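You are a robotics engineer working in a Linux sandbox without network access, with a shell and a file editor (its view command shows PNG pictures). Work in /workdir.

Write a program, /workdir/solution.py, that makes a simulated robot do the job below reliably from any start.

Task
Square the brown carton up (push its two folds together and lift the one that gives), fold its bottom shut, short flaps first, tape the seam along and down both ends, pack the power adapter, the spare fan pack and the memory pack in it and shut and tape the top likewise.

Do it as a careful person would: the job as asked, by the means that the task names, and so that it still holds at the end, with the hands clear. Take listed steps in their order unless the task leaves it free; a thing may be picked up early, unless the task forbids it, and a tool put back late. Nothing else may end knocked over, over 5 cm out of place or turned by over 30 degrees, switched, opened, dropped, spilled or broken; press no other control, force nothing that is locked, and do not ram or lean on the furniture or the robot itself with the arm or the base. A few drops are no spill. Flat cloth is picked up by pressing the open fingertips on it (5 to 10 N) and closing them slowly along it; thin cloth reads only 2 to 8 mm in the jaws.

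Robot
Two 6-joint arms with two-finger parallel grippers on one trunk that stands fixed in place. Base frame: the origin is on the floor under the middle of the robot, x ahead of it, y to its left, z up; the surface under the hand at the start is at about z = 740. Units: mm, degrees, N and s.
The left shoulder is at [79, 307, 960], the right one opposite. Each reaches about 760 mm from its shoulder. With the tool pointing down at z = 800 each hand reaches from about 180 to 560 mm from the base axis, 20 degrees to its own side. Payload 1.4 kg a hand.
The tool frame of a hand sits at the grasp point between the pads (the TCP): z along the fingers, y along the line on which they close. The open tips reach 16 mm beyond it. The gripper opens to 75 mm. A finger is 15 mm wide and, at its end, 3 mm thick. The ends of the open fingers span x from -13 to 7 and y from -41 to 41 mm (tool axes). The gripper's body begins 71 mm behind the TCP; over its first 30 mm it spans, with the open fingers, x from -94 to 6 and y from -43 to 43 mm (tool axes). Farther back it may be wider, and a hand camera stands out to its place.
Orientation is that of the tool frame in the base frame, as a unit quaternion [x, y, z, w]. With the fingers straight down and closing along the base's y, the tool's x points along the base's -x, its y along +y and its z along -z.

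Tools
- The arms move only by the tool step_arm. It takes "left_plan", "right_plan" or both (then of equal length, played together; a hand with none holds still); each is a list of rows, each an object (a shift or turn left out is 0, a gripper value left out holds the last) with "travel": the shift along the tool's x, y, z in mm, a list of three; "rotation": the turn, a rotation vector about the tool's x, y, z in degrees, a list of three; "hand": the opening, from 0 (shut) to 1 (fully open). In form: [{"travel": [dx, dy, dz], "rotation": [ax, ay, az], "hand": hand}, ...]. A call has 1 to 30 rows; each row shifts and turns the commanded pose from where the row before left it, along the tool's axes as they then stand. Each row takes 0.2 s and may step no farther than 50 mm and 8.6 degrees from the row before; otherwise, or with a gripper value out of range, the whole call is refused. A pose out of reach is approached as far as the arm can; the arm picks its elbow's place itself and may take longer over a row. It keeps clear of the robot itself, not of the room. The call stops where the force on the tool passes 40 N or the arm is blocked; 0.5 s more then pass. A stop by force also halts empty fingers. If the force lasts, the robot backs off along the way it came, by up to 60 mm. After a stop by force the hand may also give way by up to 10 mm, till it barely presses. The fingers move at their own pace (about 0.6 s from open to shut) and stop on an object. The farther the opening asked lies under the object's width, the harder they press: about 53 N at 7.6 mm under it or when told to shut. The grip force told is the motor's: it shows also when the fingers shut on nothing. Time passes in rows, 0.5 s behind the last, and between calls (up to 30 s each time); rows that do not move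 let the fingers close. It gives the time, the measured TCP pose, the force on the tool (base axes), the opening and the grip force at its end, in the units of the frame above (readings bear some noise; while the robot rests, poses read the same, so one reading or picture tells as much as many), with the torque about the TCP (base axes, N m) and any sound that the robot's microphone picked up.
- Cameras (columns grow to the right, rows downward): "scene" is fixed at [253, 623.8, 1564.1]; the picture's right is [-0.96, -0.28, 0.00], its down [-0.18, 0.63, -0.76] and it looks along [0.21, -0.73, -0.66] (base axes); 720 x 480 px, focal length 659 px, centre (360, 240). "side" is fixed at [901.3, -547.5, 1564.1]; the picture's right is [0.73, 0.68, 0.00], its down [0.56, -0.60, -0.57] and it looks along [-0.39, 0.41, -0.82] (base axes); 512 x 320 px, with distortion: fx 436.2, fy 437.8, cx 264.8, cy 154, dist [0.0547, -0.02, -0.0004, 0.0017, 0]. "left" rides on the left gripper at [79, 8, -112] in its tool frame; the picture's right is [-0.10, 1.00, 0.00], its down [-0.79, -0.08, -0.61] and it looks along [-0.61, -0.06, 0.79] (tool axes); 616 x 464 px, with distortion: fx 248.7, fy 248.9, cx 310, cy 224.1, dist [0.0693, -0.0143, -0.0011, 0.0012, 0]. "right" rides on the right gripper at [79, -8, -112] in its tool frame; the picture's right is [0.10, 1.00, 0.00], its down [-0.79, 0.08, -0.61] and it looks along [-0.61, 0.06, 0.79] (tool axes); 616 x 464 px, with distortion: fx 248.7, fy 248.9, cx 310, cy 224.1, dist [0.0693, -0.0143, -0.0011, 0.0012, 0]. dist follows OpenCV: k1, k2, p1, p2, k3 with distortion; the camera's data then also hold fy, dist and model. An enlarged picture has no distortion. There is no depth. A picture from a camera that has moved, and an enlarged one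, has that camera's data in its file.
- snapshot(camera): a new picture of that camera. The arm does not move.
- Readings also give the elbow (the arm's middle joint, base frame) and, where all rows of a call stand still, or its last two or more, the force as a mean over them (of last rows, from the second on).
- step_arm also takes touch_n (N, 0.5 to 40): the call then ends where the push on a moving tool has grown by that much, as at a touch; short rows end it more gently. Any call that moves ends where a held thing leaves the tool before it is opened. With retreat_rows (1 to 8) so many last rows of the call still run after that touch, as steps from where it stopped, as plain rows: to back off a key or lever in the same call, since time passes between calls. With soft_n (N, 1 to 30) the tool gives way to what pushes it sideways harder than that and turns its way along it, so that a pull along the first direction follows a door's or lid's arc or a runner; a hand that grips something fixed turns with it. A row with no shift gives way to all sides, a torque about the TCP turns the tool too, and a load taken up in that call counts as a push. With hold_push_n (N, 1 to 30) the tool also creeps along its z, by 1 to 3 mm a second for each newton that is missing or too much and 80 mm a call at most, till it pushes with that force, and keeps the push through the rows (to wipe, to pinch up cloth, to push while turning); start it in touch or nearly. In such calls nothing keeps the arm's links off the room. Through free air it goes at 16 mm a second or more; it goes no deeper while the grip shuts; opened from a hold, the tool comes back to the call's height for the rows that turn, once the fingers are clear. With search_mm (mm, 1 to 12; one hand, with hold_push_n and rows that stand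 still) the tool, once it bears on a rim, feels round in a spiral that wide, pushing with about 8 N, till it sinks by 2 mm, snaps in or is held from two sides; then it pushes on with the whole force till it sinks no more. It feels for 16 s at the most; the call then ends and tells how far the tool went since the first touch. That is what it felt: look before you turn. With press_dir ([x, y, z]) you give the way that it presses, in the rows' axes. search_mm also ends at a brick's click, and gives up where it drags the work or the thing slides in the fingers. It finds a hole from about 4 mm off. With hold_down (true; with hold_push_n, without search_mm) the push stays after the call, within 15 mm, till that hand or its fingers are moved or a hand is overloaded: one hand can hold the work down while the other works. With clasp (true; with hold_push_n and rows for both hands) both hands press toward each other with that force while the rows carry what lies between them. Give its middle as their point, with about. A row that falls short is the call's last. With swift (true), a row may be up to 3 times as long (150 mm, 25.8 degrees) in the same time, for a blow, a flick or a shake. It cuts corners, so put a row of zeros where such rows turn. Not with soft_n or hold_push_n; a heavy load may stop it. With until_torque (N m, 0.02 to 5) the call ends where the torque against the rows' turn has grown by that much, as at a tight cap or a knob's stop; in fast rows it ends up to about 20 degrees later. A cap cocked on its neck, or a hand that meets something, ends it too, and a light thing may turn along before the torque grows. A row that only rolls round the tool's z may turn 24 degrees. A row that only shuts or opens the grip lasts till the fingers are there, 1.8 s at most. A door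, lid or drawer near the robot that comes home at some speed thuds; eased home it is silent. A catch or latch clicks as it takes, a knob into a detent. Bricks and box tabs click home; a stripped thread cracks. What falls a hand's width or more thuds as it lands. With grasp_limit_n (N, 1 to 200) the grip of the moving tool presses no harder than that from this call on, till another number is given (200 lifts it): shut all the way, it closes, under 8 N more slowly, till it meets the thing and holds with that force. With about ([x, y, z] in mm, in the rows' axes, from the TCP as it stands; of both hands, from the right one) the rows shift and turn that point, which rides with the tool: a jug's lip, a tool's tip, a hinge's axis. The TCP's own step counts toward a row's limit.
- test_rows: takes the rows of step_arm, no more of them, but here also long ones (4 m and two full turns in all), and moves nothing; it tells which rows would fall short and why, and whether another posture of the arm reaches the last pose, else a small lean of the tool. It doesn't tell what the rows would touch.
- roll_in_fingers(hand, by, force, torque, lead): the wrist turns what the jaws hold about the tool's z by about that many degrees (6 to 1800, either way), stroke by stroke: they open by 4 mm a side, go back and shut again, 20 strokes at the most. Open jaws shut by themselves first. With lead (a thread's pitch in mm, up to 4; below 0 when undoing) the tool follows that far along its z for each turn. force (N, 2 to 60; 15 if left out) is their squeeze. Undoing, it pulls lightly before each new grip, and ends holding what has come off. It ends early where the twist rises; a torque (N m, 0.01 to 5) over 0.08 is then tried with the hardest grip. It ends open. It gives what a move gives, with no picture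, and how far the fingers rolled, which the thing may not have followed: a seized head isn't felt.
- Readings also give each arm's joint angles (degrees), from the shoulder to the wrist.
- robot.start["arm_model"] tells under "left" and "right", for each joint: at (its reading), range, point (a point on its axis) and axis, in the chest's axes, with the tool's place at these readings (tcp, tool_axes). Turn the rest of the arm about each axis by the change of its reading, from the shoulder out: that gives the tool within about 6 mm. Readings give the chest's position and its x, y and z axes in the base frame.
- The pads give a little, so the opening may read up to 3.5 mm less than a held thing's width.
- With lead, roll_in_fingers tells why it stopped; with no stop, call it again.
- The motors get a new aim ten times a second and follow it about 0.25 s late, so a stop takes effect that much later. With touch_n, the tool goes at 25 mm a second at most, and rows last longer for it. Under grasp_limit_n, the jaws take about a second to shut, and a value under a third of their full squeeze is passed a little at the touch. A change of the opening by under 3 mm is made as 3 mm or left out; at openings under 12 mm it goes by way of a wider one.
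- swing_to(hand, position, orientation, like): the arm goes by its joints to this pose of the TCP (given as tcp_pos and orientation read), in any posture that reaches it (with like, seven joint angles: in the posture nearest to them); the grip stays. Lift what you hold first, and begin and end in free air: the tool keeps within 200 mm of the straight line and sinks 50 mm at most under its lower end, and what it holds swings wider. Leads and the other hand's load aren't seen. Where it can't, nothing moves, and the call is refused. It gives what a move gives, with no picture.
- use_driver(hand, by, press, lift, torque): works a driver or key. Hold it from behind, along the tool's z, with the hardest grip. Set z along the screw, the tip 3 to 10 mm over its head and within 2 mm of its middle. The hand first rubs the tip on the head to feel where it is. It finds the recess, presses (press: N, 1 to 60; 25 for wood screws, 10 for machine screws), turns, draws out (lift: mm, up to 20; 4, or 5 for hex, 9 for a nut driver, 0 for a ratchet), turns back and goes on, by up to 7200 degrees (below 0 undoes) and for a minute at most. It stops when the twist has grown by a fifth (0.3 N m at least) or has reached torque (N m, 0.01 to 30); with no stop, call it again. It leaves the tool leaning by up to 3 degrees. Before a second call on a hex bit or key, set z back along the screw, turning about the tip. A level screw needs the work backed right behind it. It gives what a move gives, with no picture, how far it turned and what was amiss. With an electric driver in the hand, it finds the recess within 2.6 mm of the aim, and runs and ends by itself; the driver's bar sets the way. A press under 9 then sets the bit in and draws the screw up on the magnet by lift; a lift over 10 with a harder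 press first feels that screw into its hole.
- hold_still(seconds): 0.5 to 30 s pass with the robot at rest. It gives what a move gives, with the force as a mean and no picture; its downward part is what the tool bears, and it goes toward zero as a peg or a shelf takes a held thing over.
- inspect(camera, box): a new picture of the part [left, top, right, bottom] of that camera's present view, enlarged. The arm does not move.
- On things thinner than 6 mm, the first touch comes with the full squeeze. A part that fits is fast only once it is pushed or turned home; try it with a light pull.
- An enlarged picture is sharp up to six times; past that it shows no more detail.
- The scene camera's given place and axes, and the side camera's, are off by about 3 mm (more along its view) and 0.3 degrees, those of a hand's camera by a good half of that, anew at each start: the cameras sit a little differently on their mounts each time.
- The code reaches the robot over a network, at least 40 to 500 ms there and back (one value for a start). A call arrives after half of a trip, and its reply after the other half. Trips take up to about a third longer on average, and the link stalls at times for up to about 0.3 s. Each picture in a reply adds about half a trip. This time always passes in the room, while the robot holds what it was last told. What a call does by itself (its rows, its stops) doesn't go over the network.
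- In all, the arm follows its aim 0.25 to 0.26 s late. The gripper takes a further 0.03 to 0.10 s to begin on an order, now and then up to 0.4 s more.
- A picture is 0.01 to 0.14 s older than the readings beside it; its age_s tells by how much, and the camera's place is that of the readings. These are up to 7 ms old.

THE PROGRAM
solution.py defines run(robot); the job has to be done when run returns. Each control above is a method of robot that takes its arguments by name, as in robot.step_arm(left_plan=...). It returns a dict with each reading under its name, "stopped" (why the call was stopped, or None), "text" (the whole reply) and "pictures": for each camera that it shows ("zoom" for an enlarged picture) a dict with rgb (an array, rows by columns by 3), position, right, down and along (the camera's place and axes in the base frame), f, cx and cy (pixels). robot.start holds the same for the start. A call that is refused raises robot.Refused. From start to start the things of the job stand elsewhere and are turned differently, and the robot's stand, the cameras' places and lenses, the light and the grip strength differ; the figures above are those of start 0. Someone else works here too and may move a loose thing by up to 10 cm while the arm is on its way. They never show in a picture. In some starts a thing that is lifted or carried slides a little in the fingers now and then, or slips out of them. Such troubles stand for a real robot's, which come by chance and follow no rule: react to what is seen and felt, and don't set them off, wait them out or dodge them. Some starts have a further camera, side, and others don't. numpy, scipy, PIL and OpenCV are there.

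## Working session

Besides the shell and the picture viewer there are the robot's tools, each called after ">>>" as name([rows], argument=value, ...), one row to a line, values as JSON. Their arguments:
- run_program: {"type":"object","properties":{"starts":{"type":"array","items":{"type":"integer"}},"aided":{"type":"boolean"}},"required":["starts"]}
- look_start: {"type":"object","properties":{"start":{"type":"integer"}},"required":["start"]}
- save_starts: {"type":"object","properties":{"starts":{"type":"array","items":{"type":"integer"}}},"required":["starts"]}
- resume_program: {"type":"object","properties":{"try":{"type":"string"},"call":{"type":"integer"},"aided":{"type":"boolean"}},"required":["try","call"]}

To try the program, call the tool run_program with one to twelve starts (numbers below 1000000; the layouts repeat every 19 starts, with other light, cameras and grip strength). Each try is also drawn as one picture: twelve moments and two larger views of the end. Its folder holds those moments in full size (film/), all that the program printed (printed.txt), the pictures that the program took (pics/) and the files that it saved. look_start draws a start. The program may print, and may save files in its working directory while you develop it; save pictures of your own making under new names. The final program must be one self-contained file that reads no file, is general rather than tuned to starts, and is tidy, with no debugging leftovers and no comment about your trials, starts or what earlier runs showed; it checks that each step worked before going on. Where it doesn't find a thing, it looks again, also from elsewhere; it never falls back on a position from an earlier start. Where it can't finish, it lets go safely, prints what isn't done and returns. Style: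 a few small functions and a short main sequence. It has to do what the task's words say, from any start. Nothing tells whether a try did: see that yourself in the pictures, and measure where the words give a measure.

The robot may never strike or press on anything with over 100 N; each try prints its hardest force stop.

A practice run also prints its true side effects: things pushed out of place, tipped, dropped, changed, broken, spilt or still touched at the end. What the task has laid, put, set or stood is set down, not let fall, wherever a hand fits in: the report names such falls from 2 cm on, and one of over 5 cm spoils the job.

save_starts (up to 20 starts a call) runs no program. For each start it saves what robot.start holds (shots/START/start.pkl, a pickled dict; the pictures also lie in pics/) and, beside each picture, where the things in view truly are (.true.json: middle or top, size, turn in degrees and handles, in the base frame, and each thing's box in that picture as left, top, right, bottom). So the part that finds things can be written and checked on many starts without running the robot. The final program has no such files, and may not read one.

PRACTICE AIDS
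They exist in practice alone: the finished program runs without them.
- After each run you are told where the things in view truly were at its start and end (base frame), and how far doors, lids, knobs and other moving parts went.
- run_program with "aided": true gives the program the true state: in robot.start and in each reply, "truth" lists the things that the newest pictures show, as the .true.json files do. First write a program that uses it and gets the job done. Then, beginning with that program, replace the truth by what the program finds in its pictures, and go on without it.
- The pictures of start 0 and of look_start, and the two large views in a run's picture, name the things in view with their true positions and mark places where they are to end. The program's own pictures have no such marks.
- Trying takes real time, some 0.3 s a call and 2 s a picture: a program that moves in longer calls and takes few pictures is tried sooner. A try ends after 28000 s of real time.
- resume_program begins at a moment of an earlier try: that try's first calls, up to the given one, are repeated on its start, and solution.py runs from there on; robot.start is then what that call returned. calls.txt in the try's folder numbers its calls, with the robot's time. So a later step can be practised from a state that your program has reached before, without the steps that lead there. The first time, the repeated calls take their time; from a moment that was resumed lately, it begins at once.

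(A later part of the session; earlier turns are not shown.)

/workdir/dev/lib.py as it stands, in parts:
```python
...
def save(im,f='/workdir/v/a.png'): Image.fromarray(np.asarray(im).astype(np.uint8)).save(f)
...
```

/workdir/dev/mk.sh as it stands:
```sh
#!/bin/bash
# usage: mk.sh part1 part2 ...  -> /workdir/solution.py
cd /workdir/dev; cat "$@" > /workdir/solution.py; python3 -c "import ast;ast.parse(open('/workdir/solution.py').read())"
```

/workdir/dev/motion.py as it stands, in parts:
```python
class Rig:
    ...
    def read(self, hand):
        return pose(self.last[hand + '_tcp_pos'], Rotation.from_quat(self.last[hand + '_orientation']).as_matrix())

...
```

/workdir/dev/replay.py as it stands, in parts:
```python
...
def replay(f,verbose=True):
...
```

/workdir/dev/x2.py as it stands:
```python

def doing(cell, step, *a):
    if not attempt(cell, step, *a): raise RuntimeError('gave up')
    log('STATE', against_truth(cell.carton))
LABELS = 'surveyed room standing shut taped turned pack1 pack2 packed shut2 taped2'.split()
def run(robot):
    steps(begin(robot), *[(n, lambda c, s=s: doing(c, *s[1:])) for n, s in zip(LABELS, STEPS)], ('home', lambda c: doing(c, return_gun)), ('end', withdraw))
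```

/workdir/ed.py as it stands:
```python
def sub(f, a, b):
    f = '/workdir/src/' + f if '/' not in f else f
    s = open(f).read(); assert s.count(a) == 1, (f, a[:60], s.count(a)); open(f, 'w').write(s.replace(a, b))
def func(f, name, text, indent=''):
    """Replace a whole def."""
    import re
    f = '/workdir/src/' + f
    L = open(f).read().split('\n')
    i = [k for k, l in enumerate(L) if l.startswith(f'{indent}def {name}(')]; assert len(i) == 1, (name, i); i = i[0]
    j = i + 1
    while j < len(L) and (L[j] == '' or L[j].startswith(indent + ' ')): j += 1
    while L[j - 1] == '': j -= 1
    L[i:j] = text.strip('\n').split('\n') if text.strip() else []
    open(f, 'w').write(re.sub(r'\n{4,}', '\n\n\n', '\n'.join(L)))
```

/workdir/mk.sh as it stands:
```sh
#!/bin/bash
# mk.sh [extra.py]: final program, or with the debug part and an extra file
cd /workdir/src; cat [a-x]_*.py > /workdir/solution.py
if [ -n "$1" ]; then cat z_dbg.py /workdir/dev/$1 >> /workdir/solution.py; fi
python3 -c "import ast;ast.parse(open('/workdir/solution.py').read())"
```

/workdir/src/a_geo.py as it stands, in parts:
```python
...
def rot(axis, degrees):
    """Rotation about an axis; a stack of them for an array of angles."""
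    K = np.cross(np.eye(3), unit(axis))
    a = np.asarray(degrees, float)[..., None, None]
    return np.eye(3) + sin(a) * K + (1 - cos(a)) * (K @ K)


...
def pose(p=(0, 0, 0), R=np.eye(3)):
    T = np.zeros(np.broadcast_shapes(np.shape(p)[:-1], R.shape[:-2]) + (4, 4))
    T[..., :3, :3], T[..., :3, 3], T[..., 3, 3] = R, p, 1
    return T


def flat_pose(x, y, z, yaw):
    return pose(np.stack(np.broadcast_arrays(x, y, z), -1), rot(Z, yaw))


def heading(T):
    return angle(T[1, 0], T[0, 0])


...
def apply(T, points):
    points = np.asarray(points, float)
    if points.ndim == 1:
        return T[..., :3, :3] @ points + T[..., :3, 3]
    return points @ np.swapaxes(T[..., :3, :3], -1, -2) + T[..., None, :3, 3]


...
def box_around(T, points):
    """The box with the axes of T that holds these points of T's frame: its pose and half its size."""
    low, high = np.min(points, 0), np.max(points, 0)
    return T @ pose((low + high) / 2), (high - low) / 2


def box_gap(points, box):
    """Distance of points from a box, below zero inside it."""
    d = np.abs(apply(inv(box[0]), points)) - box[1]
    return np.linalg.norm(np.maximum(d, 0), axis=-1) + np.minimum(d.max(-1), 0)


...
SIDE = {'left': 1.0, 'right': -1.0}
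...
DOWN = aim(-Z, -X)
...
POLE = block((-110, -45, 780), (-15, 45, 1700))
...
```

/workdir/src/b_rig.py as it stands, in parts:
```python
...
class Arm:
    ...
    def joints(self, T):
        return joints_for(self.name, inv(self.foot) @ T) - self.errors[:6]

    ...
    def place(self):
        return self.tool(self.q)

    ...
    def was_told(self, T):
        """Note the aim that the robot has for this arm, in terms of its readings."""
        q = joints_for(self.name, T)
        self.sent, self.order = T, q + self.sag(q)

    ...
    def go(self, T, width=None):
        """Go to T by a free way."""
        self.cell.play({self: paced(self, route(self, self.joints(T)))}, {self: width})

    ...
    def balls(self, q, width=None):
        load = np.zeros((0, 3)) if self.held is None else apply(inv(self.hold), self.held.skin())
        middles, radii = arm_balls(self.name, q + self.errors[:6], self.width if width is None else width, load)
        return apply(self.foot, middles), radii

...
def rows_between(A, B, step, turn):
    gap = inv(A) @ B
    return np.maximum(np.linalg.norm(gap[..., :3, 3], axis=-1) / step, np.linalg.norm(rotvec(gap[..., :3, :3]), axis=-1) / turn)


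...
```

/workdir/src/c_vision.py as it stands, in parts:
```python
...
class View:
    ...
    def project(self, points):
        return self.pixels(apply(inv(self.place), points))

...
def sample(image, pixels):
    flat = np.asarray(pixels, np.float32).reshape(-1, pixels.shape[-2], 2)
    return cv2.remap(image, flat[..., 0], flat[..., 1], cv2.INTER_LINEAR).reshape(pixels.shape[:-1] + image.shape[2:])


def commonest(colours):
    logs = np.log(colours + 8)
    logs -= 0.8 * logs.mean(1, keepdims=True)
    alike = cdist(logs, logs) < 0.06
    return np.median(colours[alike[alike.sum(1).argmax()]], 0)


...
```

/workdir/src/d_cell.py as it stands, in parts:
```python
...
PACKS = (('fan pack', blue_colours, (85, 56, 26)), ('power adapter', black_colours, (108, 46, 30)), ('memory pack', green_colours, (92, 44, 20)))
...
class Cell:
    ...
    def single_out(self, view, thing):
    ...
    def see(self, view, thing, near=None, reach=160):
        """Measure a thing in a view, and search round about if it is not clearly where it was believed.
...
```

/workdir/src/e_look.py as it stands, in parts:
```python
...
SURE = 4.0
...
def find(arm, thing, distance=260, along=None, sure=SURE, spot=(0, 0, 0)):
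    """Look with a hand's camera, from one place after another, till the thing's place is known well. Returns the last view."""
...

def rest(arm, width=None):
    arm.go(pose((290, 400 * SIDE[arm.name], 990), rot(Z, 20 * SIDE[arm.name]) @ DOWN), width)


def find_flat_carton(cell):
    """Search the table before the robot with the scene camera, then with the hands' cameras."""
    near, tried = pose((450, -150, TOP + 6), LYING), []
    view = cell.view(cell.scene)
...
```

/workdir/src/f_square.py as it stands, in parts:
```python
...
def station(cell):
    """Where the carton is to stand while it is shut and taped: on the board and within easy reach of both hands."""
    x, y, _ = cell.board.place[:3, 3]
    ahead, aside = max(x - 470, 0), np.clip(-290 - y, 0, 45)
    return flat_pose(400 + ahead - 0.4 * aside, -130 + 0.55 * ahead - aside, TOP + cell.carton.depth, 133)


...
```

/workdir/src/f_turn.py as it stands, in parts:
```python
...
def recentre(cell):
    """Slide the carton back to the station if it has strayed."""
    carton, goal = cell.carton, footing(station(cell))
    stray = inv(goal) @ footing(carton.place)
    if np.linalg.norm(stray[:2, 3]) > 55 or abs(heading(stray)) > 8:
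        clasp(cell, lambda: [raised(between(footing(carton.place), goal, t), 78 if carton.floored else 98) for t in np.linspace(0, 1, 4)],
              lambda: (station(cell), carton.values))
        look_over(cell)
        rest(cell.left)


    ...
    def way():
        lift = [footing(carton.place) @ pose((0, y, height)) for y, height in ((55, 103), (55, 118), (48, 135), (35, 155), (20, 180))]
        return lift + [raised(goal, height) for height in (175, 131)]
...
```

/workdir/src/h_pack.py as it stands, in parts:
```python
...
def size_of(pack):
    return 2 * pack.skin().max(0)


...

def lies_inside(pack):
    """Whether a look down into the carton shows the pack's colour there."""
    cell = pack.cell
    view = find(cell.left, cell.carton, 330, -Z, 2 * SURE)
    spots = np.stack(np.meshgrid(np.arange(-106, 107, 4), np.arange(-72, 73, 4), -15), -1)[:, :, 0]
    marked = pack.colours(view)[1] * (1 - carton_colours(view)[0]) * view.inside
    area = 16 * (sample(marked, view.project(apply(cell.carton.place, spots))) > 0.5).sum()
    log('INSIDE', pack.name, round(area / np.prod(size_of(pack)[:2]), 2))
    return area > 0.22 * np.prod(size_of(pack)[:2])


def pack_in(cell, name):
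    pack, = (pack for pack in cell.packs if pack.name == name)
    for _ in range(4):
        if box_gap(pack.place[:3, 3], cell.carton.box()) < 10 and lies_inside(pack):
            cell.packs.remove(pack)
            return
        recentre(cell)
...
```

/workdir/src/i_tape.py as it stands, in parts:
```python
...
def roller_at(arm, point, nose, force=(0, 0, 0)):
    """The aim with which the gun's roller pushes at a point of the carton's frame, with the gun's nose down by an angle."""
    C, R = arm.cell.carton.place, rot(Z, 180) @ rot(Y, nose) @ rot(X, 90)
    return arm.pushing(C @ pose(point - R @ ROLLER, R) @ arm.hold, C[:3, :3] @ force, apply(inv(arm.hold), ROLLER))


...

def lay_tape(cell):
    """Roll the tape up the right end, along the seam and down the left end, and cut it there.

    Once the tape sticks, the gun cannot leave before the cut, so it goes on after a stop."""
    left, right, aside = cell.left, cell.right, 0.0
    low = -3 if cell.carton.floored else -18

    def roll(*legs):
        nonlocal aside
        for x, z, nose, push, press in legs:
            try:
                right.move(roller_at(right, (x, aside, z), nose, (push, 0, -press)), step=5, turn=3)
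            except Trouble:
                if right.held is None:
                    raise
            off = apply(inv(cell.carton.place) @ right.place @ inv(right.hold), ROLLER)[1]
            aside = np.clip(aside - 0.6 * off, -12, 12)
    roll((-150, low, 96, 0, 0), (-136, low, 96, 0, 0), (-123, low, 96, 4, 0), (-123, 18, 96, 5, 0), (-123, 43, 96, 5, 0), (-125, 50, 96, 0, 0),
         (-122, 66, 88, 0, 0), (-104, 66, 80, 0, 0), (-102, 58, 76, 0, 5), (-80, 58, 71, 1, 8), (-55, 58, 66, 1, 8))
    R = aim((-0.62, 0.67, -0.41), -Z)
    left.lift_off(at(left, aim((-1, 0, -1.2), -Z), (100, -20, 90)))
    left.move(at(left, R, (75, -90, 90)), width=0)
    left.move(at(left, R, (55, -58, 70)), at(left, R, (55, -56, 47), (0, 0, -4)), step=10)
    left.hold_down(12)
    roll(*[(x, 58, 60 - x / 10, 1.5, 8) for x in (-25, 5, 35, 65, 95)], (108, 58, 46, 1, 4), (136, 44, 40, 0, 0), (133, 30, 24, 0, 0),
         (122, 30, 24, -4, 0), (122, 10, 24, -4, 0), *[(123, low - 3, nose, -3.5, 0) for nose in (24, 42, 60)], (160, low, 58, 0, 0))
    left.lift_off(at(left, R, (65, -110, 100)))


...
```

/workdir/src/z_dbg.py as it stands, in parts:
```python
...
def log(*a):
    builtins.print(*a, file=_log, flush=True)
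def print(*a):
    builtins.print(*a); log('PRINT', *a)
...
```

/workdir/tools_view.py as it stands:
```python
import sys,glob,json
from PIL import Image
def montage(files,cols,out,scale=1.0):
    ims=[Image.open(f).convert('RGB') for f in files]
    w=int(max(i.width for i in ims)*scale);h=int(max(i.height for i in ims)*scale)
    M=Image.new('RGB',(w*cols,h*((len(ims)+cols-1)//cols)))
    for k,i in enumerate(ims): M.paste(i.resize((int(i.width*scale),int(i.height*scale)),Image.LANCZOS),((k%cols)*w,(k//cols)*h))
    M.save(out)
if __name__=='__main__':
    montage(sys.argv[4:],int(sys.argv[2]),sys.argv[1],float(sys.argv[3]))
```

```bash
cd /workdir; cat dev/x3.py; cut -c1-150 runs/079_start13/log.txt | tail -42; grep -o '"[a-z_]*":' runs/079_start13/pics/*.json 2>/dev/null | cut -d: -f2 | sort | uniq -c | head -5
```

```text
def run(robot):
    r = robot.start
    for k in range(40):
        R = Rotation.from_quat(r['right_orientation']).as_matrix()
        d = R.T @ (np.array([-8, 0, 0]) if k % 2 == 0 else np.array([8, 0, 0]))
        r = robot.step_arm(right_plan=[{'travel': d.tolist()}] * 10)
        t = robot.snapshot(camera='right')
        g = [(ints(R.T @ (np.array(x['centre']) - r['right_tcp_pos'])), x.get('yaw')) for x in t.get('truth') or [] if 'gun' in x['name']]
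        log(round(r['time']), r['right_gripper_width'], r['right_grip_force'], r['right_torque'], (r['stopped'] or '')[:40], g)
        if r['right_gripper_width'] < 15: break
348 21.8 49.9 [-0.33, 0.16, -0.01]  [('52,-19,29', 53.0)]
351 21.8 49.9 [-0.33, 0.15, 0.01]  [('49,-18,30', 53.0)]
354 21.8 50.1 [-0.27, 0.15, -0.02]  [('52,-20,29', 53.0)]
356 21.8 50.5 [-0.26, 0.14, -0.01]  [('50,-18,30', 53.0)]
359 21.8 50.0 [-0.29, 0.1, -0.03]  [('52,-19,29', 53.0)]
362 21.8 49.6 [-0.31, 0.11, 0.03]  [('49,-18,29', 53.0)]
365 21.8 50.0 [-0.26, 0.16, 0.0]  [('51,-20,30', 53.0)]
368 21.8 50.1 [-0.31, 0.1, 0.01]  [('50,-18,30', 53.0)]
370 21.8 50.3 [-0.33, 0.18, -0.04]  [('51,-19,28', 53.0)]
373 21.8 50.1 [-0.33, 0.1, 0.02]  [('50,-19,29', 53.0)]
376 21.8 50.0 [-0.34, 0.16, -0.05]  [('52,-19,29', 53.0)]
379 21.8 50.0 [-0.33, 0.09, 0.05]  [('50,-18,29', 53.0)]
382 21.8 49.9 [-0.27, 0.1, -0.02]  [('52,-19,30', 53.0)]
384 21.8 50.0 [-0.31, 0.12, 0.03]  [('50,-18,30', 53.0)]
387 21.8 50.3 [-0.28, 0.17, -0.01]  [('51,-19,29', 53.0)]
390 21.8 50.6 [-0.34, 0.1, 0.01]  [('49,-18,29', 53.0)]
393 21.8 50.4 [-0.31, 0.15, -0.03]  [('52,-19,29', 53.0)]
396 21.8 50.3 [-0.31, 0.09, -0.01]  [('49,-18,29', 53.0)]
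398 21.8 50.0 [-0.29, 0.15, -0.01]  [('52,-20,30', 53.0)]
401 21.8 50.0 [-0.33, 0.09, 0.01]  [('49,-18,29', 53.0)]
404 21.8 50.1 [-0.28, 0.14, -0.02]  [('52,-20,29', 53.0)]
407 21.8 50.0 [-0.34, 0.1, 0.0]  [('50,-18,30', 53.0)]
410 21.8 50.4 [-0.31, 0.16, -0.02]  [('52,-19,30', 53.0)]
412 21.8 50.5 [-0.32, 0.08, 0.01]  [('49,-18,29', 53.0)]
415 21.8 49.5 [-0.28, 0.11, -0.03]  [('52,-20,30', 53.0)]
418 21.8 49.9 [-0.3, 0.11, 0.03]  [('49,-18,30', 53.0)]
421 21.8 50.1 [-0.29, 0.13, -0.03]  [('52,-19,30', 53.0)]
424 21.8 49.8 [-0.3, 0.1, 0.06]  [('49,-19,29', 53.0)]
426 21.8 49.7 [-0.26, 0.17, -0.02]  [('51,-19,29', 53.0)]
429 21.8 49.9 [-0.34, 0.08, 0.0]  [('48,-18,34', 53.0)]
432 21.8 49.8 [-0.28, 0.17, 0.04]  [('51,-20,33', 53.0)]
435 21.8 50.0 [-0.34, 0.13, 0.0]  [('48,-18,34', 53.0)]
438 21.8 50.3 [-0.28, 0.17, -0.05]  [('50,-20,33', 53.0)]
440 21.8 49.6 [-0.36, 0.13, 0.03]  [('48,-19,34', 53.0)]
443 21.8 49.9 [-0.31, 0.15, -0.02]  [('50,-19,34', 53.0)]
446 21.8 49.9 [-0.33, 0.13, 0.0]  [('48,-18,34', 53.0)]
449 21.8 50.4 [-0.27, 0.15, 0.02]  [('50,-19,34', 53.0)]
452 21.8 50.4 [-0.33, 0.09, 0.02]  [('48,-19,33', 53.0)]
455 21.8 50.0 [-0.29, 0.17, 0.0]  [('51,-20,33', 53.0)]
457 21.8 50.3 [-0.31, 0.06, 0.01]  [('48,-18,33', 53.0)]
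     40 "age_s"
     40 "along"
     40 "cx"
     40 "cy"
     40 "dist"
```

```bash
cd /workdir; for r in 077_start10 077_start13 074_start8; do grep "right tape gun NO" runs/$r/log.txt | head -9 | cut -d' ' -f1 | tr '\n' ' '; echo; done; python3 tools_view.py v/a.png 3 0.66 runs/077_start10/s10[5-9].jpg runs/077_start10/s11[0-2].jpg runs/077_start10/s076.jpg; python3 tools_view.py v/b.png 3 0.66 runs/074_start8/s07[7-9].jpg runs/074_start8/s08[0-2].jpg
```

```text
see102 see108 see111 see112 see114 see115 see117 see118 see125 
see67 see68 see70 see71 see73 see74 see76 see77 see80 
see77 see78 see80 see81 see83 see84 see86 see87 see90 
```

View /workdir/v/a.png

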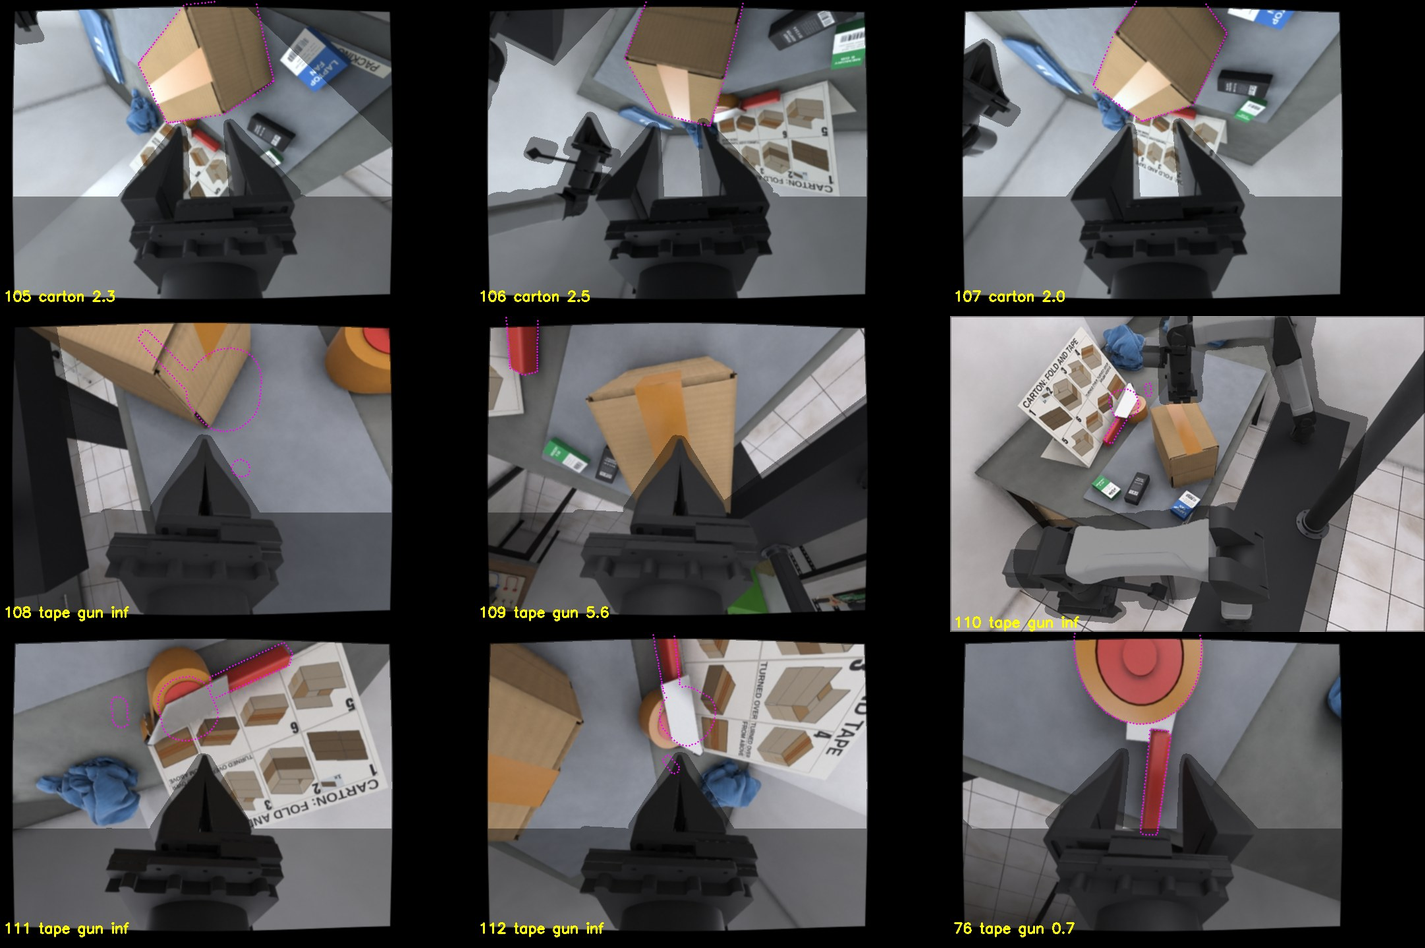

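View /workdir/v/b.png

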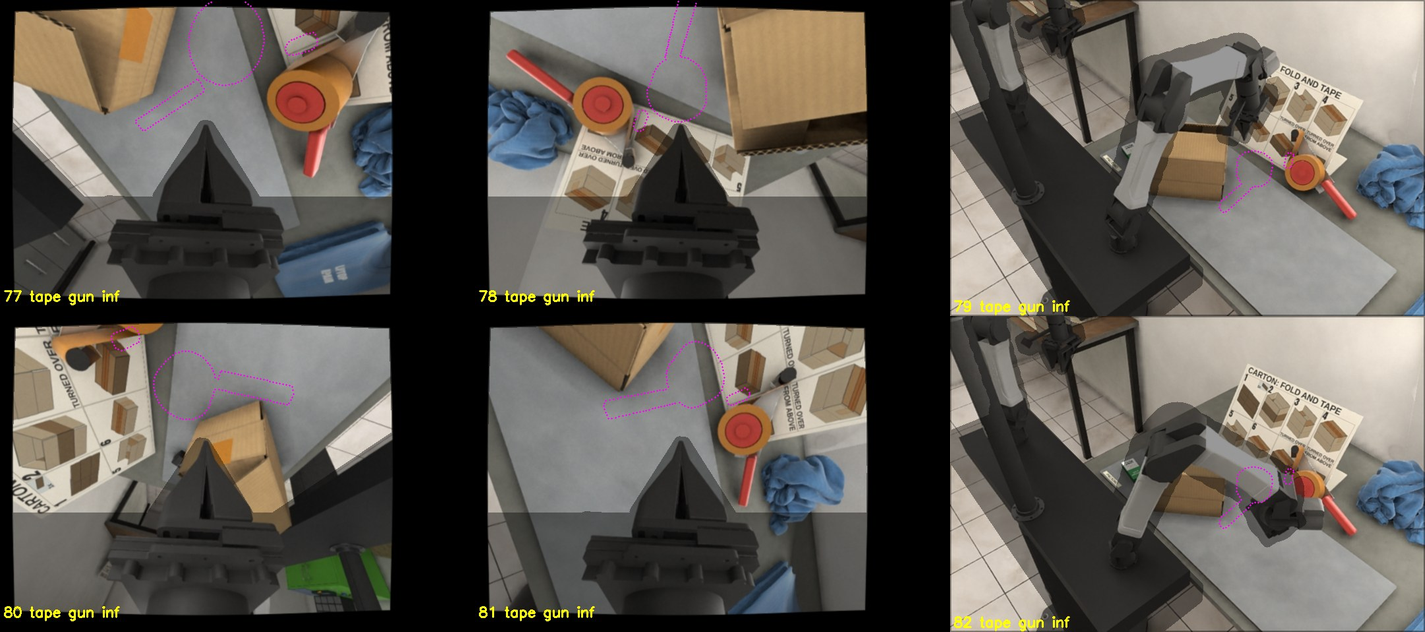

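```bash
cd /workdir; export OMP_NUM_THREADS=1
VAR='
def station(cell):
    x, y, _ = cell.board.place[:3, 3]
    ahead, aside = max(min(x - 350, 22), x - 470), np.clip(-290 - y, 0, 45)
    return flat_pose(400 + ahead, -130 + 0.55 * ahead - aside, TOP + cell.carton.depth, 132)
' LIM=22 python3 dev/t14.py | sed 's/push_foldL[^ ]* //'
```

```text
0 OK 3207 fpm lay_tapeR[25,9,99]
1 OK 3082 p stand_upL[17,16,99] lay_tapeR[24,9,99]
2 OK 3090 fp stand_upL[12,3,99] lay_tapeR[22,2,99]
3 OK 3195 fpm stand_upL[15,11,99] lay_tapeR[26,9,99]
4 OK 3169 fp stand_upL[17,16,99] lay_tapeR[24,9,99]
5 OK 3170 fpm lay_tapeR[25,9,99]
6 OK 3305 fpm lay_tapeR[24,9,99]
7 OK 3023 f stand_upL[13,4,99] lay_tapeR[24,9,99]
8 OK 3333 fpmf lay_tapeR[24,9,99]
9 OK 3238 fpp fold_shorR[11,65,-20] crease_leR[12,50,-24] fold_longR[11,51,-20] lay_tapeR[32,-2,99] tip_overR[11,77,-20]
10 OK 3252 fpm lay_tapeR[24,9,99]
11 OK 3145 fp stand_upL[14,6,99] lay_tapeR[24,9,99]
12 OK 3092 p lay_tapeR[24,9,99]
13 OK 3097 fm lay_tapeR[24,9,99]
14 OK 3201 fpm crease_leR[11,50,-21] lay_tapeR[26,9,99]
15 OK 3077 f stand_upL[21,20,99] lay_tapeR[24,9,99]
16 OK 3294 fpmf fold_shorR[11,65,-20] crease_leR[11,49,-24] lay_tapeR[32,-1,99] tip_overR[12,77,-20]
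17 OK 3081 f lay_tapeR[24,9,99]
18 OK 3093 f stand_upL[17,16,99] lay_tapeR[24,9,99]
```

```bash
cd /workdir; cat > /tmp/e1.py <<'EOF'
exec(open('/workdir/ed.py').read())
sub('f_square.py', '''    ahead, aside = max(x - 470, 0), np.clip(-290 - y, 0, 45)
    return flat_pose(400 + ahead - 0.4 * aside, ''', '''    ahead, aside = max(min(x - 350, 22), x - 470), np.clip(-290 - y, 0, 45)
    return flat_pose(400 + ahead, ''')
sub('f_turn.py', "> 55 or abs(heading(stray)) > 8", "> 35 or abs(heading(stray)) > 7")
sub('i_tape.py', '''def lay_tape(cell):''', '''def flattest_nose(arm):
    """The gun goes down the left end as nearly level as the robot's pole lets the wrist behind it."""
    for nose in range(24, 37, 2):
        middles, radii = arm.balls(arm.joints(roller_at(arm, (133, 0, 30), nose)))
        if (box_gap(middles, box_around(np.eye(4), POLE)) - radii).min() > 12:
            break
    return nose


def lay_tape(cell):''')
sub('i_tape.py', "    low = -3 if cell.carton.floored else -18\n", "    low, flat = -3 if cell.carton.floored else -18, flattest_nose(right)\n")
sub('i_tape.py', '''(133, 30, 24, 0, 0),
         (122, 30, 24, -4, 0), (122, 10, 24, -4, 0), *[(123, low - 3, nose, -3.5, 0) for nose in (24, 42, 60)]''', '''(133, 30, flat, 0, 0),
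         (122, 30, flat, -4, 0), (122, 10, flat, -4, 0), *[(123, low - 3, nose, -3.5, 0) for nose in (flat, 42, 60)]''')
func('e_look.py', 'rest', '''
def rest(arm, width=None):
    """Go out of the way. Hanging free, the arm also shows if the robot's aim is not the one that was noted."""
    arm.go(pose((290, 400 * SIDE[arm.name], 990), rot(Z, 20 * SIDE[arm.name]) @ DOWN), width)
    if rows_between(arm.sent, arm.reading, 9, 4) > 1:
        arm.was_told(arm.reading)
''')
EOF
python3 /tmp/e1.py; for s in 11 16; do grep -B14 -A1 INSIDE runs/077_start$s/log.txt | head -17 | cut -c1-130; done
```

```text
see93 left power adapter 0.84/81 d2.1 err 1,3,0 0.3
[282] l 225,-294,3 F1,1,1 w71 | 401,-126,795 y133 t0 -1,0,0,1,-1
[283] l 225,-295,-35 F-1,0,1 w71 | 401,-126,795 y133 t0 -1,0,0,1,-1
[284] l 225,-295,-36 F0,-1,1 w46 | 401,-126,795 y133 t0 -1,0,0,1,-1
[285] l 230,-292,-28 F1,0,-4 w46 | 401,-126,795 y133 t0 -1,0,0,1,-1
[286] l 231,-291,11 F0,0,-2 w46 | 401,-126,795 y133 t0 -1,0,0,1,-1
see94 scene carton 1.00/117 d4.6 err -2,1,-1,0 T -1,0,0,1,-1 E 0,0,0,1,-1
see95 left carton 0.71/62 d3.0 err -1,1,0,0 T -1,0,0,1,-1 E -1,0,1,1,-1
[290] l -66,37,7 F1,0,-1 w46 | 401,-126,795 y133 t0 -1,?,0,1,-1
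[291] l -70,37,-22 F1,-1,-1 w46 | 401,-126,795 y133 t0 -1,?,0,1,-1
[292] l -71,37,-22 F0,1,-1 w46 | 401,-126,795 y133 t0 -1,?,0,1,-1
[293] l -71,37,-22 F1,0,-1 w58 | 401,-126,795 y133 t0 -1,?,0,1,-1
[294] l 29,20,153 F-3,0,0 w58 | 401,-126,795 y133 t0 -1,0,0,1,-1
see96 left carton 0.97/159 d2.4 err 0,1,0,0 T -1,0,0,1,-1 E -1,0,1,1,-1
INSIDE power adapter 0.0
see97 left power adapter NO
--
see107 left power adapter 0.70/64 d1.7 err 1,1,-2 0.8
[306] l 185,-109,-7 F0,0,0 w71 | 485,-79,795 y133 t0 -1,0,0,1,-1
[307] l 184,-109,-43 F1,0,3 w71 | 485,-79,795 y133 t0 -1,0,0,1,-1
[308] l 184,-107,-44 F1,0,1 w46 | 485,-79,795 y133 t0 -1,0,0,1,-1
[309] l 190,-105,-39 F0,0,-2 w46 | 485,-79,795 y133 t0 -1,0,0,1,-1
[310] l 189,-105,1 F0,0,-2 w46 | 485,-79,795 y133 t0 -1,0,0,1,-1
see108 scene carton NO
see109 left carton 0.78/62 d4.4 err 1,-3,0,0 T -1,0,0,1,-1 E 0,-1,1,1,0
[315] l -71,36,0 F-5,0,-2 w46 | 485,-79,795 y133 t0 -1,?,0,1,-1
[316] l -75,36,-27 F3,0,-2 w46 | 485,-79,795 y133 t0 -1,?,0,1,-1
[317] l -75,36,-28 F4,0,2 w46 | 485,-79,795 y133 t0 -1,?,0,1,-1
[318] l -75,38,-25 F1,-1,1 w58 | 485,-79,795 y133 t0 -1,?,0,1,-1
[319] l 24,20,145 F-2,-1,0 w58 | 485,-79,795 y133 t0 -1,0,0,1,-1
see110 left carton 0.99/157 d2.1 err 1,-1,0,0 T -1,0,0,1,-1 E 0,-1,0,1,-1
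INSIDE power adapter 0.13
see111 left power adapter NO
--
```

```bash
cd /workdir; python3 tools_view.py v/a.png 3 0.7 runs/077_start11/s096.jpg runs/077_start11/s097.jpg runs/077_start11/s098.jpg runs/077_start16/s110.jpg runs/077_start16/s111.jpg runs/077_start16/s112.jpg; grep -h INSIDE runs/07*/log.txt | sort | tr '\n' ';'
```

```text
INSIDE fan pack 0.32;INSIDE fan pack 0.36;INSIDE fan pack 0.38;INSIDE fan pack 0.44;INSIDE fan pack 1.95;INSIDE fan pack 1.98;INSIDE memory pack 0.39;INSIDE memory pack 0.56;INSIDE memory pack 0.61;INSIDE memory pack 0.63;INSIDE memory pack 0.64;INSIDE power adapter 0.0;INSIDE power adapter 0.0;INSIDE power adapter 0.0;INSIDE power adapter 0.0;INSIDE power adapter 0.0;INSIDE power adapter 0.13;INSIDE power adapter 0.2;INSIDE power adapter 0.26;INSIDE power adapter 0.39;INSIDE power adapter 0.55;INSIDE power adapter 0.77;INSIDE power adapter 1.38;
```

View /workdir/v/a.png

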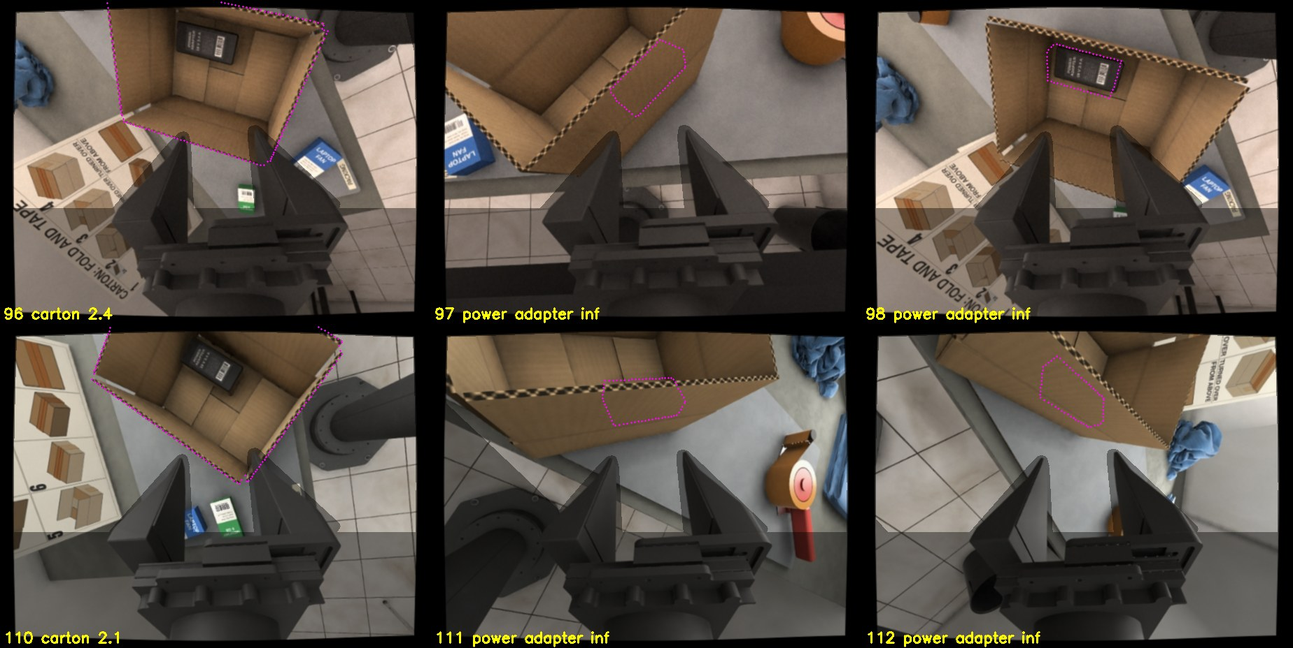

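```bash
cd /workdir; cat dev/t13.py; cat dev/replay.py; grep -c INSIDE runs/*/log.txt | grep -v ':0'
```

```text
exec(open('/workdir/dev/replay.py').read().split("if __name__")[0])
import re
ims=[]
for run in sys.argv[1:]:
    L=open(glob.glob(f'/workdir/runs/{run}/log.txt')[0]).read().split('\n')
    for k,l in enumerate(L):
        if l.startswith('INSIDE'):
            n=int(re.match(r'see(\d+)',[m for m in L[:k] if m.startswith('see') and ' carton ' in m][-1])[1])
            c,v,t,r=replay(f'/workdir/runs/{run}/s{n:03d}.pkl',False)
            spots = np.stack(np.meshgrid(np.arange(-100, 101, 4), np.arange(-66, 67, 4), -15), -1)[:, :, 0]
            px=v.project(apply(t.place, spots)); o=[]
            for name,col,size in PACKS:
                m=col(v)[1]*v.inside; o.append([round(16*(sample(i,px)>0.5).sum()/size[0]/size[1],2) for i in (m,m*(1-carton_colours(v)[0]))])
            print(run,l,np.array(o).ravel().tolist())
            im=v.rgb.astype(np.uint8).copy()
            for p in np.r_[px[0],px[-1],px[:,0],px[:,-1]]: cv2.circle(im,np.int32(p).tolist(),1,(255,0,255),-1)
            ims.append(im)
sheet(ims,4,0.6)
"""replay.py RUN n1 n2 ...: redo logged looks offline"""
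import sys,os
exec(open('/workdir/dev/lib.py').read())
os.chdir('/tmp'); _ov=overlay
src=open('/workdir/src/z_dbg.py').read(); exec(src[:src.index('_see, _update')]); print=builtins.print
def replay(f,verbose=True):
    d=load(f); st=d['state']; c=Cell(Counted(type('R',(),dict(start=st['cell']['last'],Refused=None)))); restore(c,st)
    t={i.name:i for i in [c.board,c.carton,c.gun]+c.packs}[d['thing']]; eye=c.scene if d['eye']=='scene' else c.arms[d['eye']]
    v=c.prepared(eye,d['picture']); fits=[]; F=Belief.fit
    def fit(self,view,thing,place,values):
        r=F(self,view,thing,place,values); fits.append((r,(place,values))); return r
    Belief.fit=fit; r=c.see(v,t,*d['args'],**d['options']); Belief.fit=F
    if verbose: print(f[-8:-4],t.name,[(round(a.share,2),a.count) for a,_ in fits],round(r,1),against_truth(t))
    if r>1e9 and fits:
        a,p=max(fits,key=lambda p:p[0].share*p[0].count); t.place,t.values=p; t.correct(a.change)
    return c,v,t,r
if __name__=='__main__':
    ims=[]
    for n in sys.argv[2:]:
        c,v,t,r=replay(glob.glob(f'/workdir/runs/{sys.argv[1]}*/s{int(n):03d}.pkl')[0])
        ims+=[overlay(v,[t],n),np.uint8(255*t.colours(v)[0]*(0.5+0.5*v.free))[...,None].repeat(3,2)]
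    sheet(ims,4 if len(ims)>2 else 2,0.75 if len(ims)>2 else 1.2)
runs/072_start2/log.txt:1
runs/072_start5/log.txt:3
runs/074_start3/log.txt:3
runs/076_start2/log.txt:3
runs/077_start11/log.txt:5
runs/077_start14/log.txt:3
runs/077_start16/log.txt:2
runs/077_start5/log.txt:3
```

```bash
cd /workdir; cat > dev/t13.py <<'EOF'
exec(open('/workdir/dev/replay.py').read().split("if __name__")[0])
import re
def chroma(rgb):
    logs = np.log(rgb + 8)
    return logs[..., [0, 2]] - logs[..., 1:2]
ims=[]
for run in sys.argv[1:]:
    L=open(glob.glob(f'/workdir/runs/{run}/log.txt')[0]).read().split('\n')
    for k,l in enumerate(L):
        if l.startswith('INSIDE'):
            n=int(re.match(r'see(\d+)',[m for m in L[:k] if m.startswith('see') and ' carton ' in m][-1])[1])
            c,v,t,r=replay(f'/workdir/runs/{run}/s{n:03d}.pkl',False)
            spots = np.stack(np.meshgrid(np.arange(-106, 107, 4), np.arange(-72, 73, 4), -15), -1)[:, :, 0]
            px=v.project(apply(t.place, spots)); o=[]
            rgb=sample(v.rgb,px); card=commonest(rgb.reshape(-1,3)); d=np.linalg.norm(chroma(rgb)-chroma(card),axis=-1)
            for name,col,size in PACKS:
                m=sample(col(v)[1]*v.inside,px); o.append([round(16*(i).sum()/size[0]/size[1],2) for i in (m>0.3,(m>0.3)&(d>0.15))])
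            print(run,l,np.array(o).ravel().tolist(),card)
            ims.append(np.vstack([np.uint8(rgb),np.uint8(np.clip(d*600,0,255))[...,None].repeat(3,2),np.uint8(255*np.stack([sample(col(v)[1],px) for _,col,_ in PACKS[1:]+PACKS[:1]],-1))]))
ims+=[0*ims[0]]*(-len(ims)%12)
save(cv2.resize(np.vstack([np.hstack(ims[k:k+12]) for k in range(0,len(ims),12)]),None,fx=2.2,fy=2.2,interpolation=0))
EOF
python3 dev/t13.py 072_start2 072_start5 074_start3 076_start2 077_start11 077_start14 077_start16 077_start5
```

```text
072_start2 INSIDE fan pack 0.38 [0.51, 0.51, 1.15, 0.26, 0.0, 0.0] [136.9 116.5  87.9]
072_start5 INSIDE fan pack 0.36 [1.29, 1.29, 0.8, 0.06, 0.0, 0.0] [108.   92.6  70.5]
072_start5 INSIDE power adapter 1.38 [0.49, 0.49, 2.68, 1.07, 0.0, 0.0] [134.8 115.1  87.6]
072_start5 INSIDE memory pack 0.63 [0.18, 0.18, 2.65, 1.19, 0.66, 0.66] [134.4 115.1  87.7]
074_start3 INSIDE power adapter 0.39 [0.0, 0.0, 2.5, 0.51, 0.0, 0.0] [112.8  91.7  65.7]
074_start3 INSIDE fan pack 0.32 [0.34, 0.34, 3.18, 0.66, 0.0, 0.0] [82.5 65.3 45.3]
074_start3 INSIDE memory pack 0.39 [0.05, 0.05, 3.42, 0.74, 0.44, 0.44] [81.1 64.5 44.3]
076_start2 INSIDE power adapter 0.55 [0.0, 0.0, 1.79, 0.66, 0.0, 0.0] [116.3  99.9  75.9]
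076_start2 INSIDE fan pack 0.44 [0.52, 0.52, 2.3, 1.07, 0.0, 0.0] [129.2 111.1  84.6]
076_start2 INSIDE memory pack 0.61 [0.1, 0.1, 2.44, 1.01, 0.66, 0.66] [116.8 100.2  76.2]
077_start11 INSIDE power adapter 0.0 [0.96, 0.96, 1.54, 0.31, 0.0, 0.0] [124.9  94.1  65.3]
077_start11 INSIDE power adapter 0.0 [0.98, 0.98, 1.47, 0.31, 0.0, 0.0] [121.4  91.5  63.5]
077_start11 INSIDE power adapter 0.0 [0.97, 0.97, 1.65, 0.34, 0.0, 0.0] [105.7  79.3  54.6]
077_start11 INSIDE power adapter 0.0 [0.99, 0.99, 1.49, 0.3, 0.0, 0.0] [120.5  90.7  62.9]
077_start11 INSIDE power adapter 0.0 [0.98, 0.98, 1.63, 0.33, 0.0, 0.0] [113.3  84.8  58.5]
077_start14 INSIDE power adapter 0.77 [0.0, 0.0, 2.37, 0.84, 0.0, 0.0] [137.7 115.6  85.8]
077_start14 INSIDE fan pack 1.98 [2.21, 2.21, 1.48, 0.39, 0.0, 0.0] [121.6 102.3  75.8]
077_start14 INSIDE memory pack 0.56 [0.09, 0.09, 3.16, 1.01, 0.64, 0.64] [106.3  89.9  66.9]
077_start16 INSIDE power adapter 0.13 [0.95, 0.95, 1.72, 0.42, 0.0, 0.0] [120.8  97.9  69.6]
077_start16 INSIDE power adapter 0.2 [0.96, 0.96, 2.13, 0.59, 0.0, 0.0] [107.7  86.8  61.5]
077_start5 INSIDE power adapter 0.26 [0.95, 0.95, 1.49, 0.4, 0.0, 0.0] [159.  134.4  98.4]
077_start5 INSIDE fan pack 1.95 [2.17, 2.17, 1.72, 0.52, 0.0, 0.0] [183.5 156.6 114.6]
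077_start5 INSIDE memory pack 0.64 [0.05, 0.05, 2.7, 1.19, 0.71, 0.71] [147.6 123.2  90.2]
```

View /workdir/v/a.png

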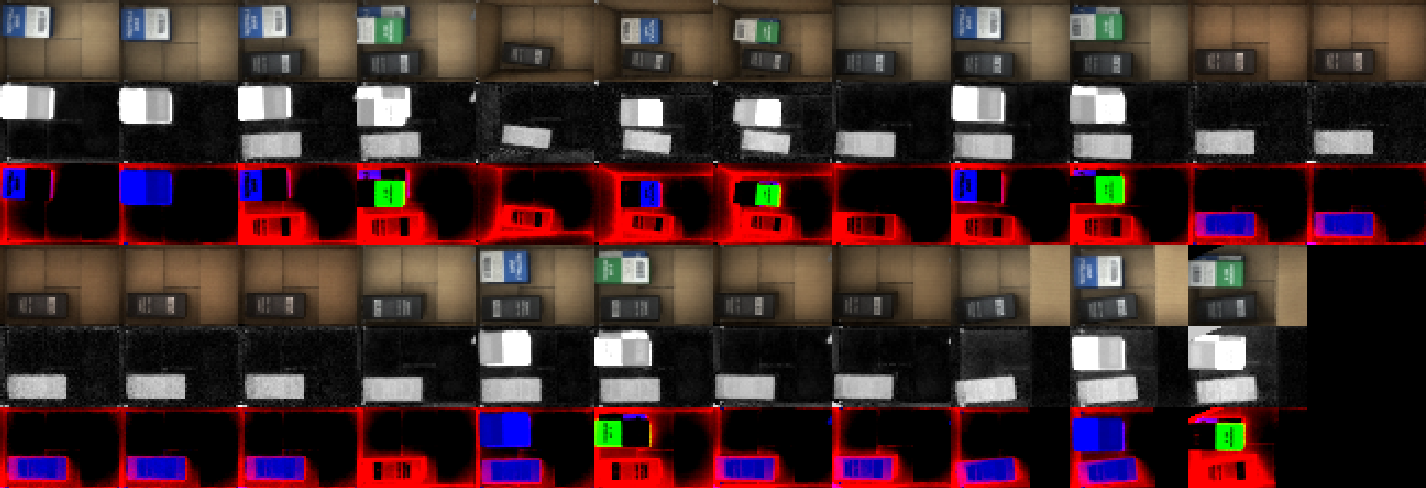

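```bash
cd /workdir; cat > /tmp/e1.py <<'EOF'
exec(open('/workdir/ed.py').read())
func('h_pack.py', 'lies_inside', '''
def lies_inside(pack):
    """Whether a look down into the carton shows the pack's colour there, and not just card in the shade."""
    cell = pack.cell
    spots = np.stack(np.meshgrid(np.arange(-106, 107, 4), np.arange(-72, 73, 4), -15), -1)[:, :, 0]
    for aside in (0, 0.25, -0.25):
        view = find(cell.left, cell.carton, 330, cell.carton.place[:3, :3] @ (-abs(aside), aside, -1), 2 * SURE)
        cell.single_out(view, pack)
        pixels = view.project(apply(cell.carton.place, spots))
        colours = sample(view.rgb, pixels).reshape(-1, 3)
        unlike_card = np.ptp(np.log((colours + 8) / (commonest(colours) + 8)), axis=1) > 0.2
        area = 16 * (unlike_card & (sample(pack.colours(view)[1] * view.inside, pixels).ravel() > 0.3)).sum()
        log('INSIDE', pack.name, round(area / np.prod(size_of(pack)[:2]), 2))
        if area > 0.2 * np.prod(size_of(pack)[:2]):
            return True
    return False
''')
s=open('/workdir/dev/t13.py').read()
s=s.replace("px=v.project","c.single_out(v,None); px=v.project").replace("d=np.linalg.norm(chroma(rgb)-chroma(card),axis=-1)","d=np.ptp(np.log((rgb+8)/(card+8)),axis=-1)").replace("d>0.15","d>0.2").replace("for i in (m>0.3,(m>0.3)&(d>0.2))","for i in ((m>0.3)&(d>0.2),)").replace(",card)\n",",v.ground)\n")
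open('/workdir/dev/t13.py','w').write(s)
EOF
python3 /tmp/e1.py; python3 dev/t13.py 072_start2 072_start5 074_start3 076_start2 077_start11 077_start14 077_start16 077_start5
```

```text
072_start2 INSIDE fan pack 0.38 [0.51, 0.26, 0.0] [114.7 123.5 130.2]
072_start5 INSIDE fan pack 0.36 [0.46, 0.24, 0.0] [129.8 140.3 147.1]
072_start5 INSIDE power adapter 1.38 [0.49, 1.07, 0.0] [133.5 143.2 149.7]
072_start5 INSIDE memory pack 0.63 [0.18, 1.18, 0.66] [137.  147.  153.5]
074_start3 INSIDE power adapter 0.39 [0.0, 0.51, 0.0] [116.5 118.2 117.4]
074_start3 INSIDE fan pack 0.32 [0.35, 0.67, 0.0] [125.  126.6 125.6]
074_start3 INSIDE memory pack 0.39 [0.05, 0.74, 0.44] [123.8 125.5 124.6]
076_start2 INSIDE power adapter 0.55 [0.0, 0.66, 0.0] [100.8 108.8 115.3]
076_start2 INSIDE fan pack 0.44 [0.52, 1.06, 0.0] [112.3 120.9 127.2]
076_start2 INSIDE memory pack 0.61 [0.1, 0.99, 0.66] [102.6 110.5 116.7]
077_start11 INSIDE power adapter 0.0 [0.0, 0.8, 0.0] [137.7 129.9 124.9]
077_start11 INSIDE power adapter 0.0 [0.0, 0.81, 0.0] [135.1 127.  122. ]
077_start11 INSIDE power adapter 0.0 [0.0, 0.81, 0.0] [116.7 109.4 105.3]
077_start11 INSIDE power adapter 0.0 [0.0, 0.83, 0.0] [131.9 123.8 119.2]
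077_start11 INSIDE power adapter 0.0 [0.0, 0.82, 0.0] [124.8 117.3 112.6]
077_start14 INSIDE power adapter 0.77 [0.0, 0.84, 0.0] [140.1 147.3 150.2]
077_start14 INSIDE fan pack 1.98 [0.55, 1.07, 0.0] [141.4 149.1 152.2]
077_start14 INSIDE memory pack 0.56 [0.09, 1.02, 0.64] [138.5 145.9 149.1]
077_start16 INSIDE power adapter 0.13 [0.0, 0.86, 0.0] [135.6 137.9 136.8]
077_start16 INSIDE power adapter 0.2 [0.0, 0.88, 0.0] [120.1 121.7 121.1]
077_start5 INSIDE power adapter 0.26 [0.0, 0.9, 0.0] [141.2 151.2 157.8]
077_start5 INSIDE fan pack 1.95 [0.49, 1.28, 0.0] [156.6 168.3 175.2]
077_start5 INSIDE memory pack 0.64 [0.05, 1.2, 0.71] [136.8 146.1 152.8]
```

```bash
cd /workdir; ./mk.sh x2.py; OMP_NUM_THREADS=1 python3 dev/t14.py 2 6
```

```text
2 OK 3075 fp push_foldL[32,0,0] stand_upL[12,3,99] lay_tapeR[23,0,99]
6 OK 3300 fpm 
```

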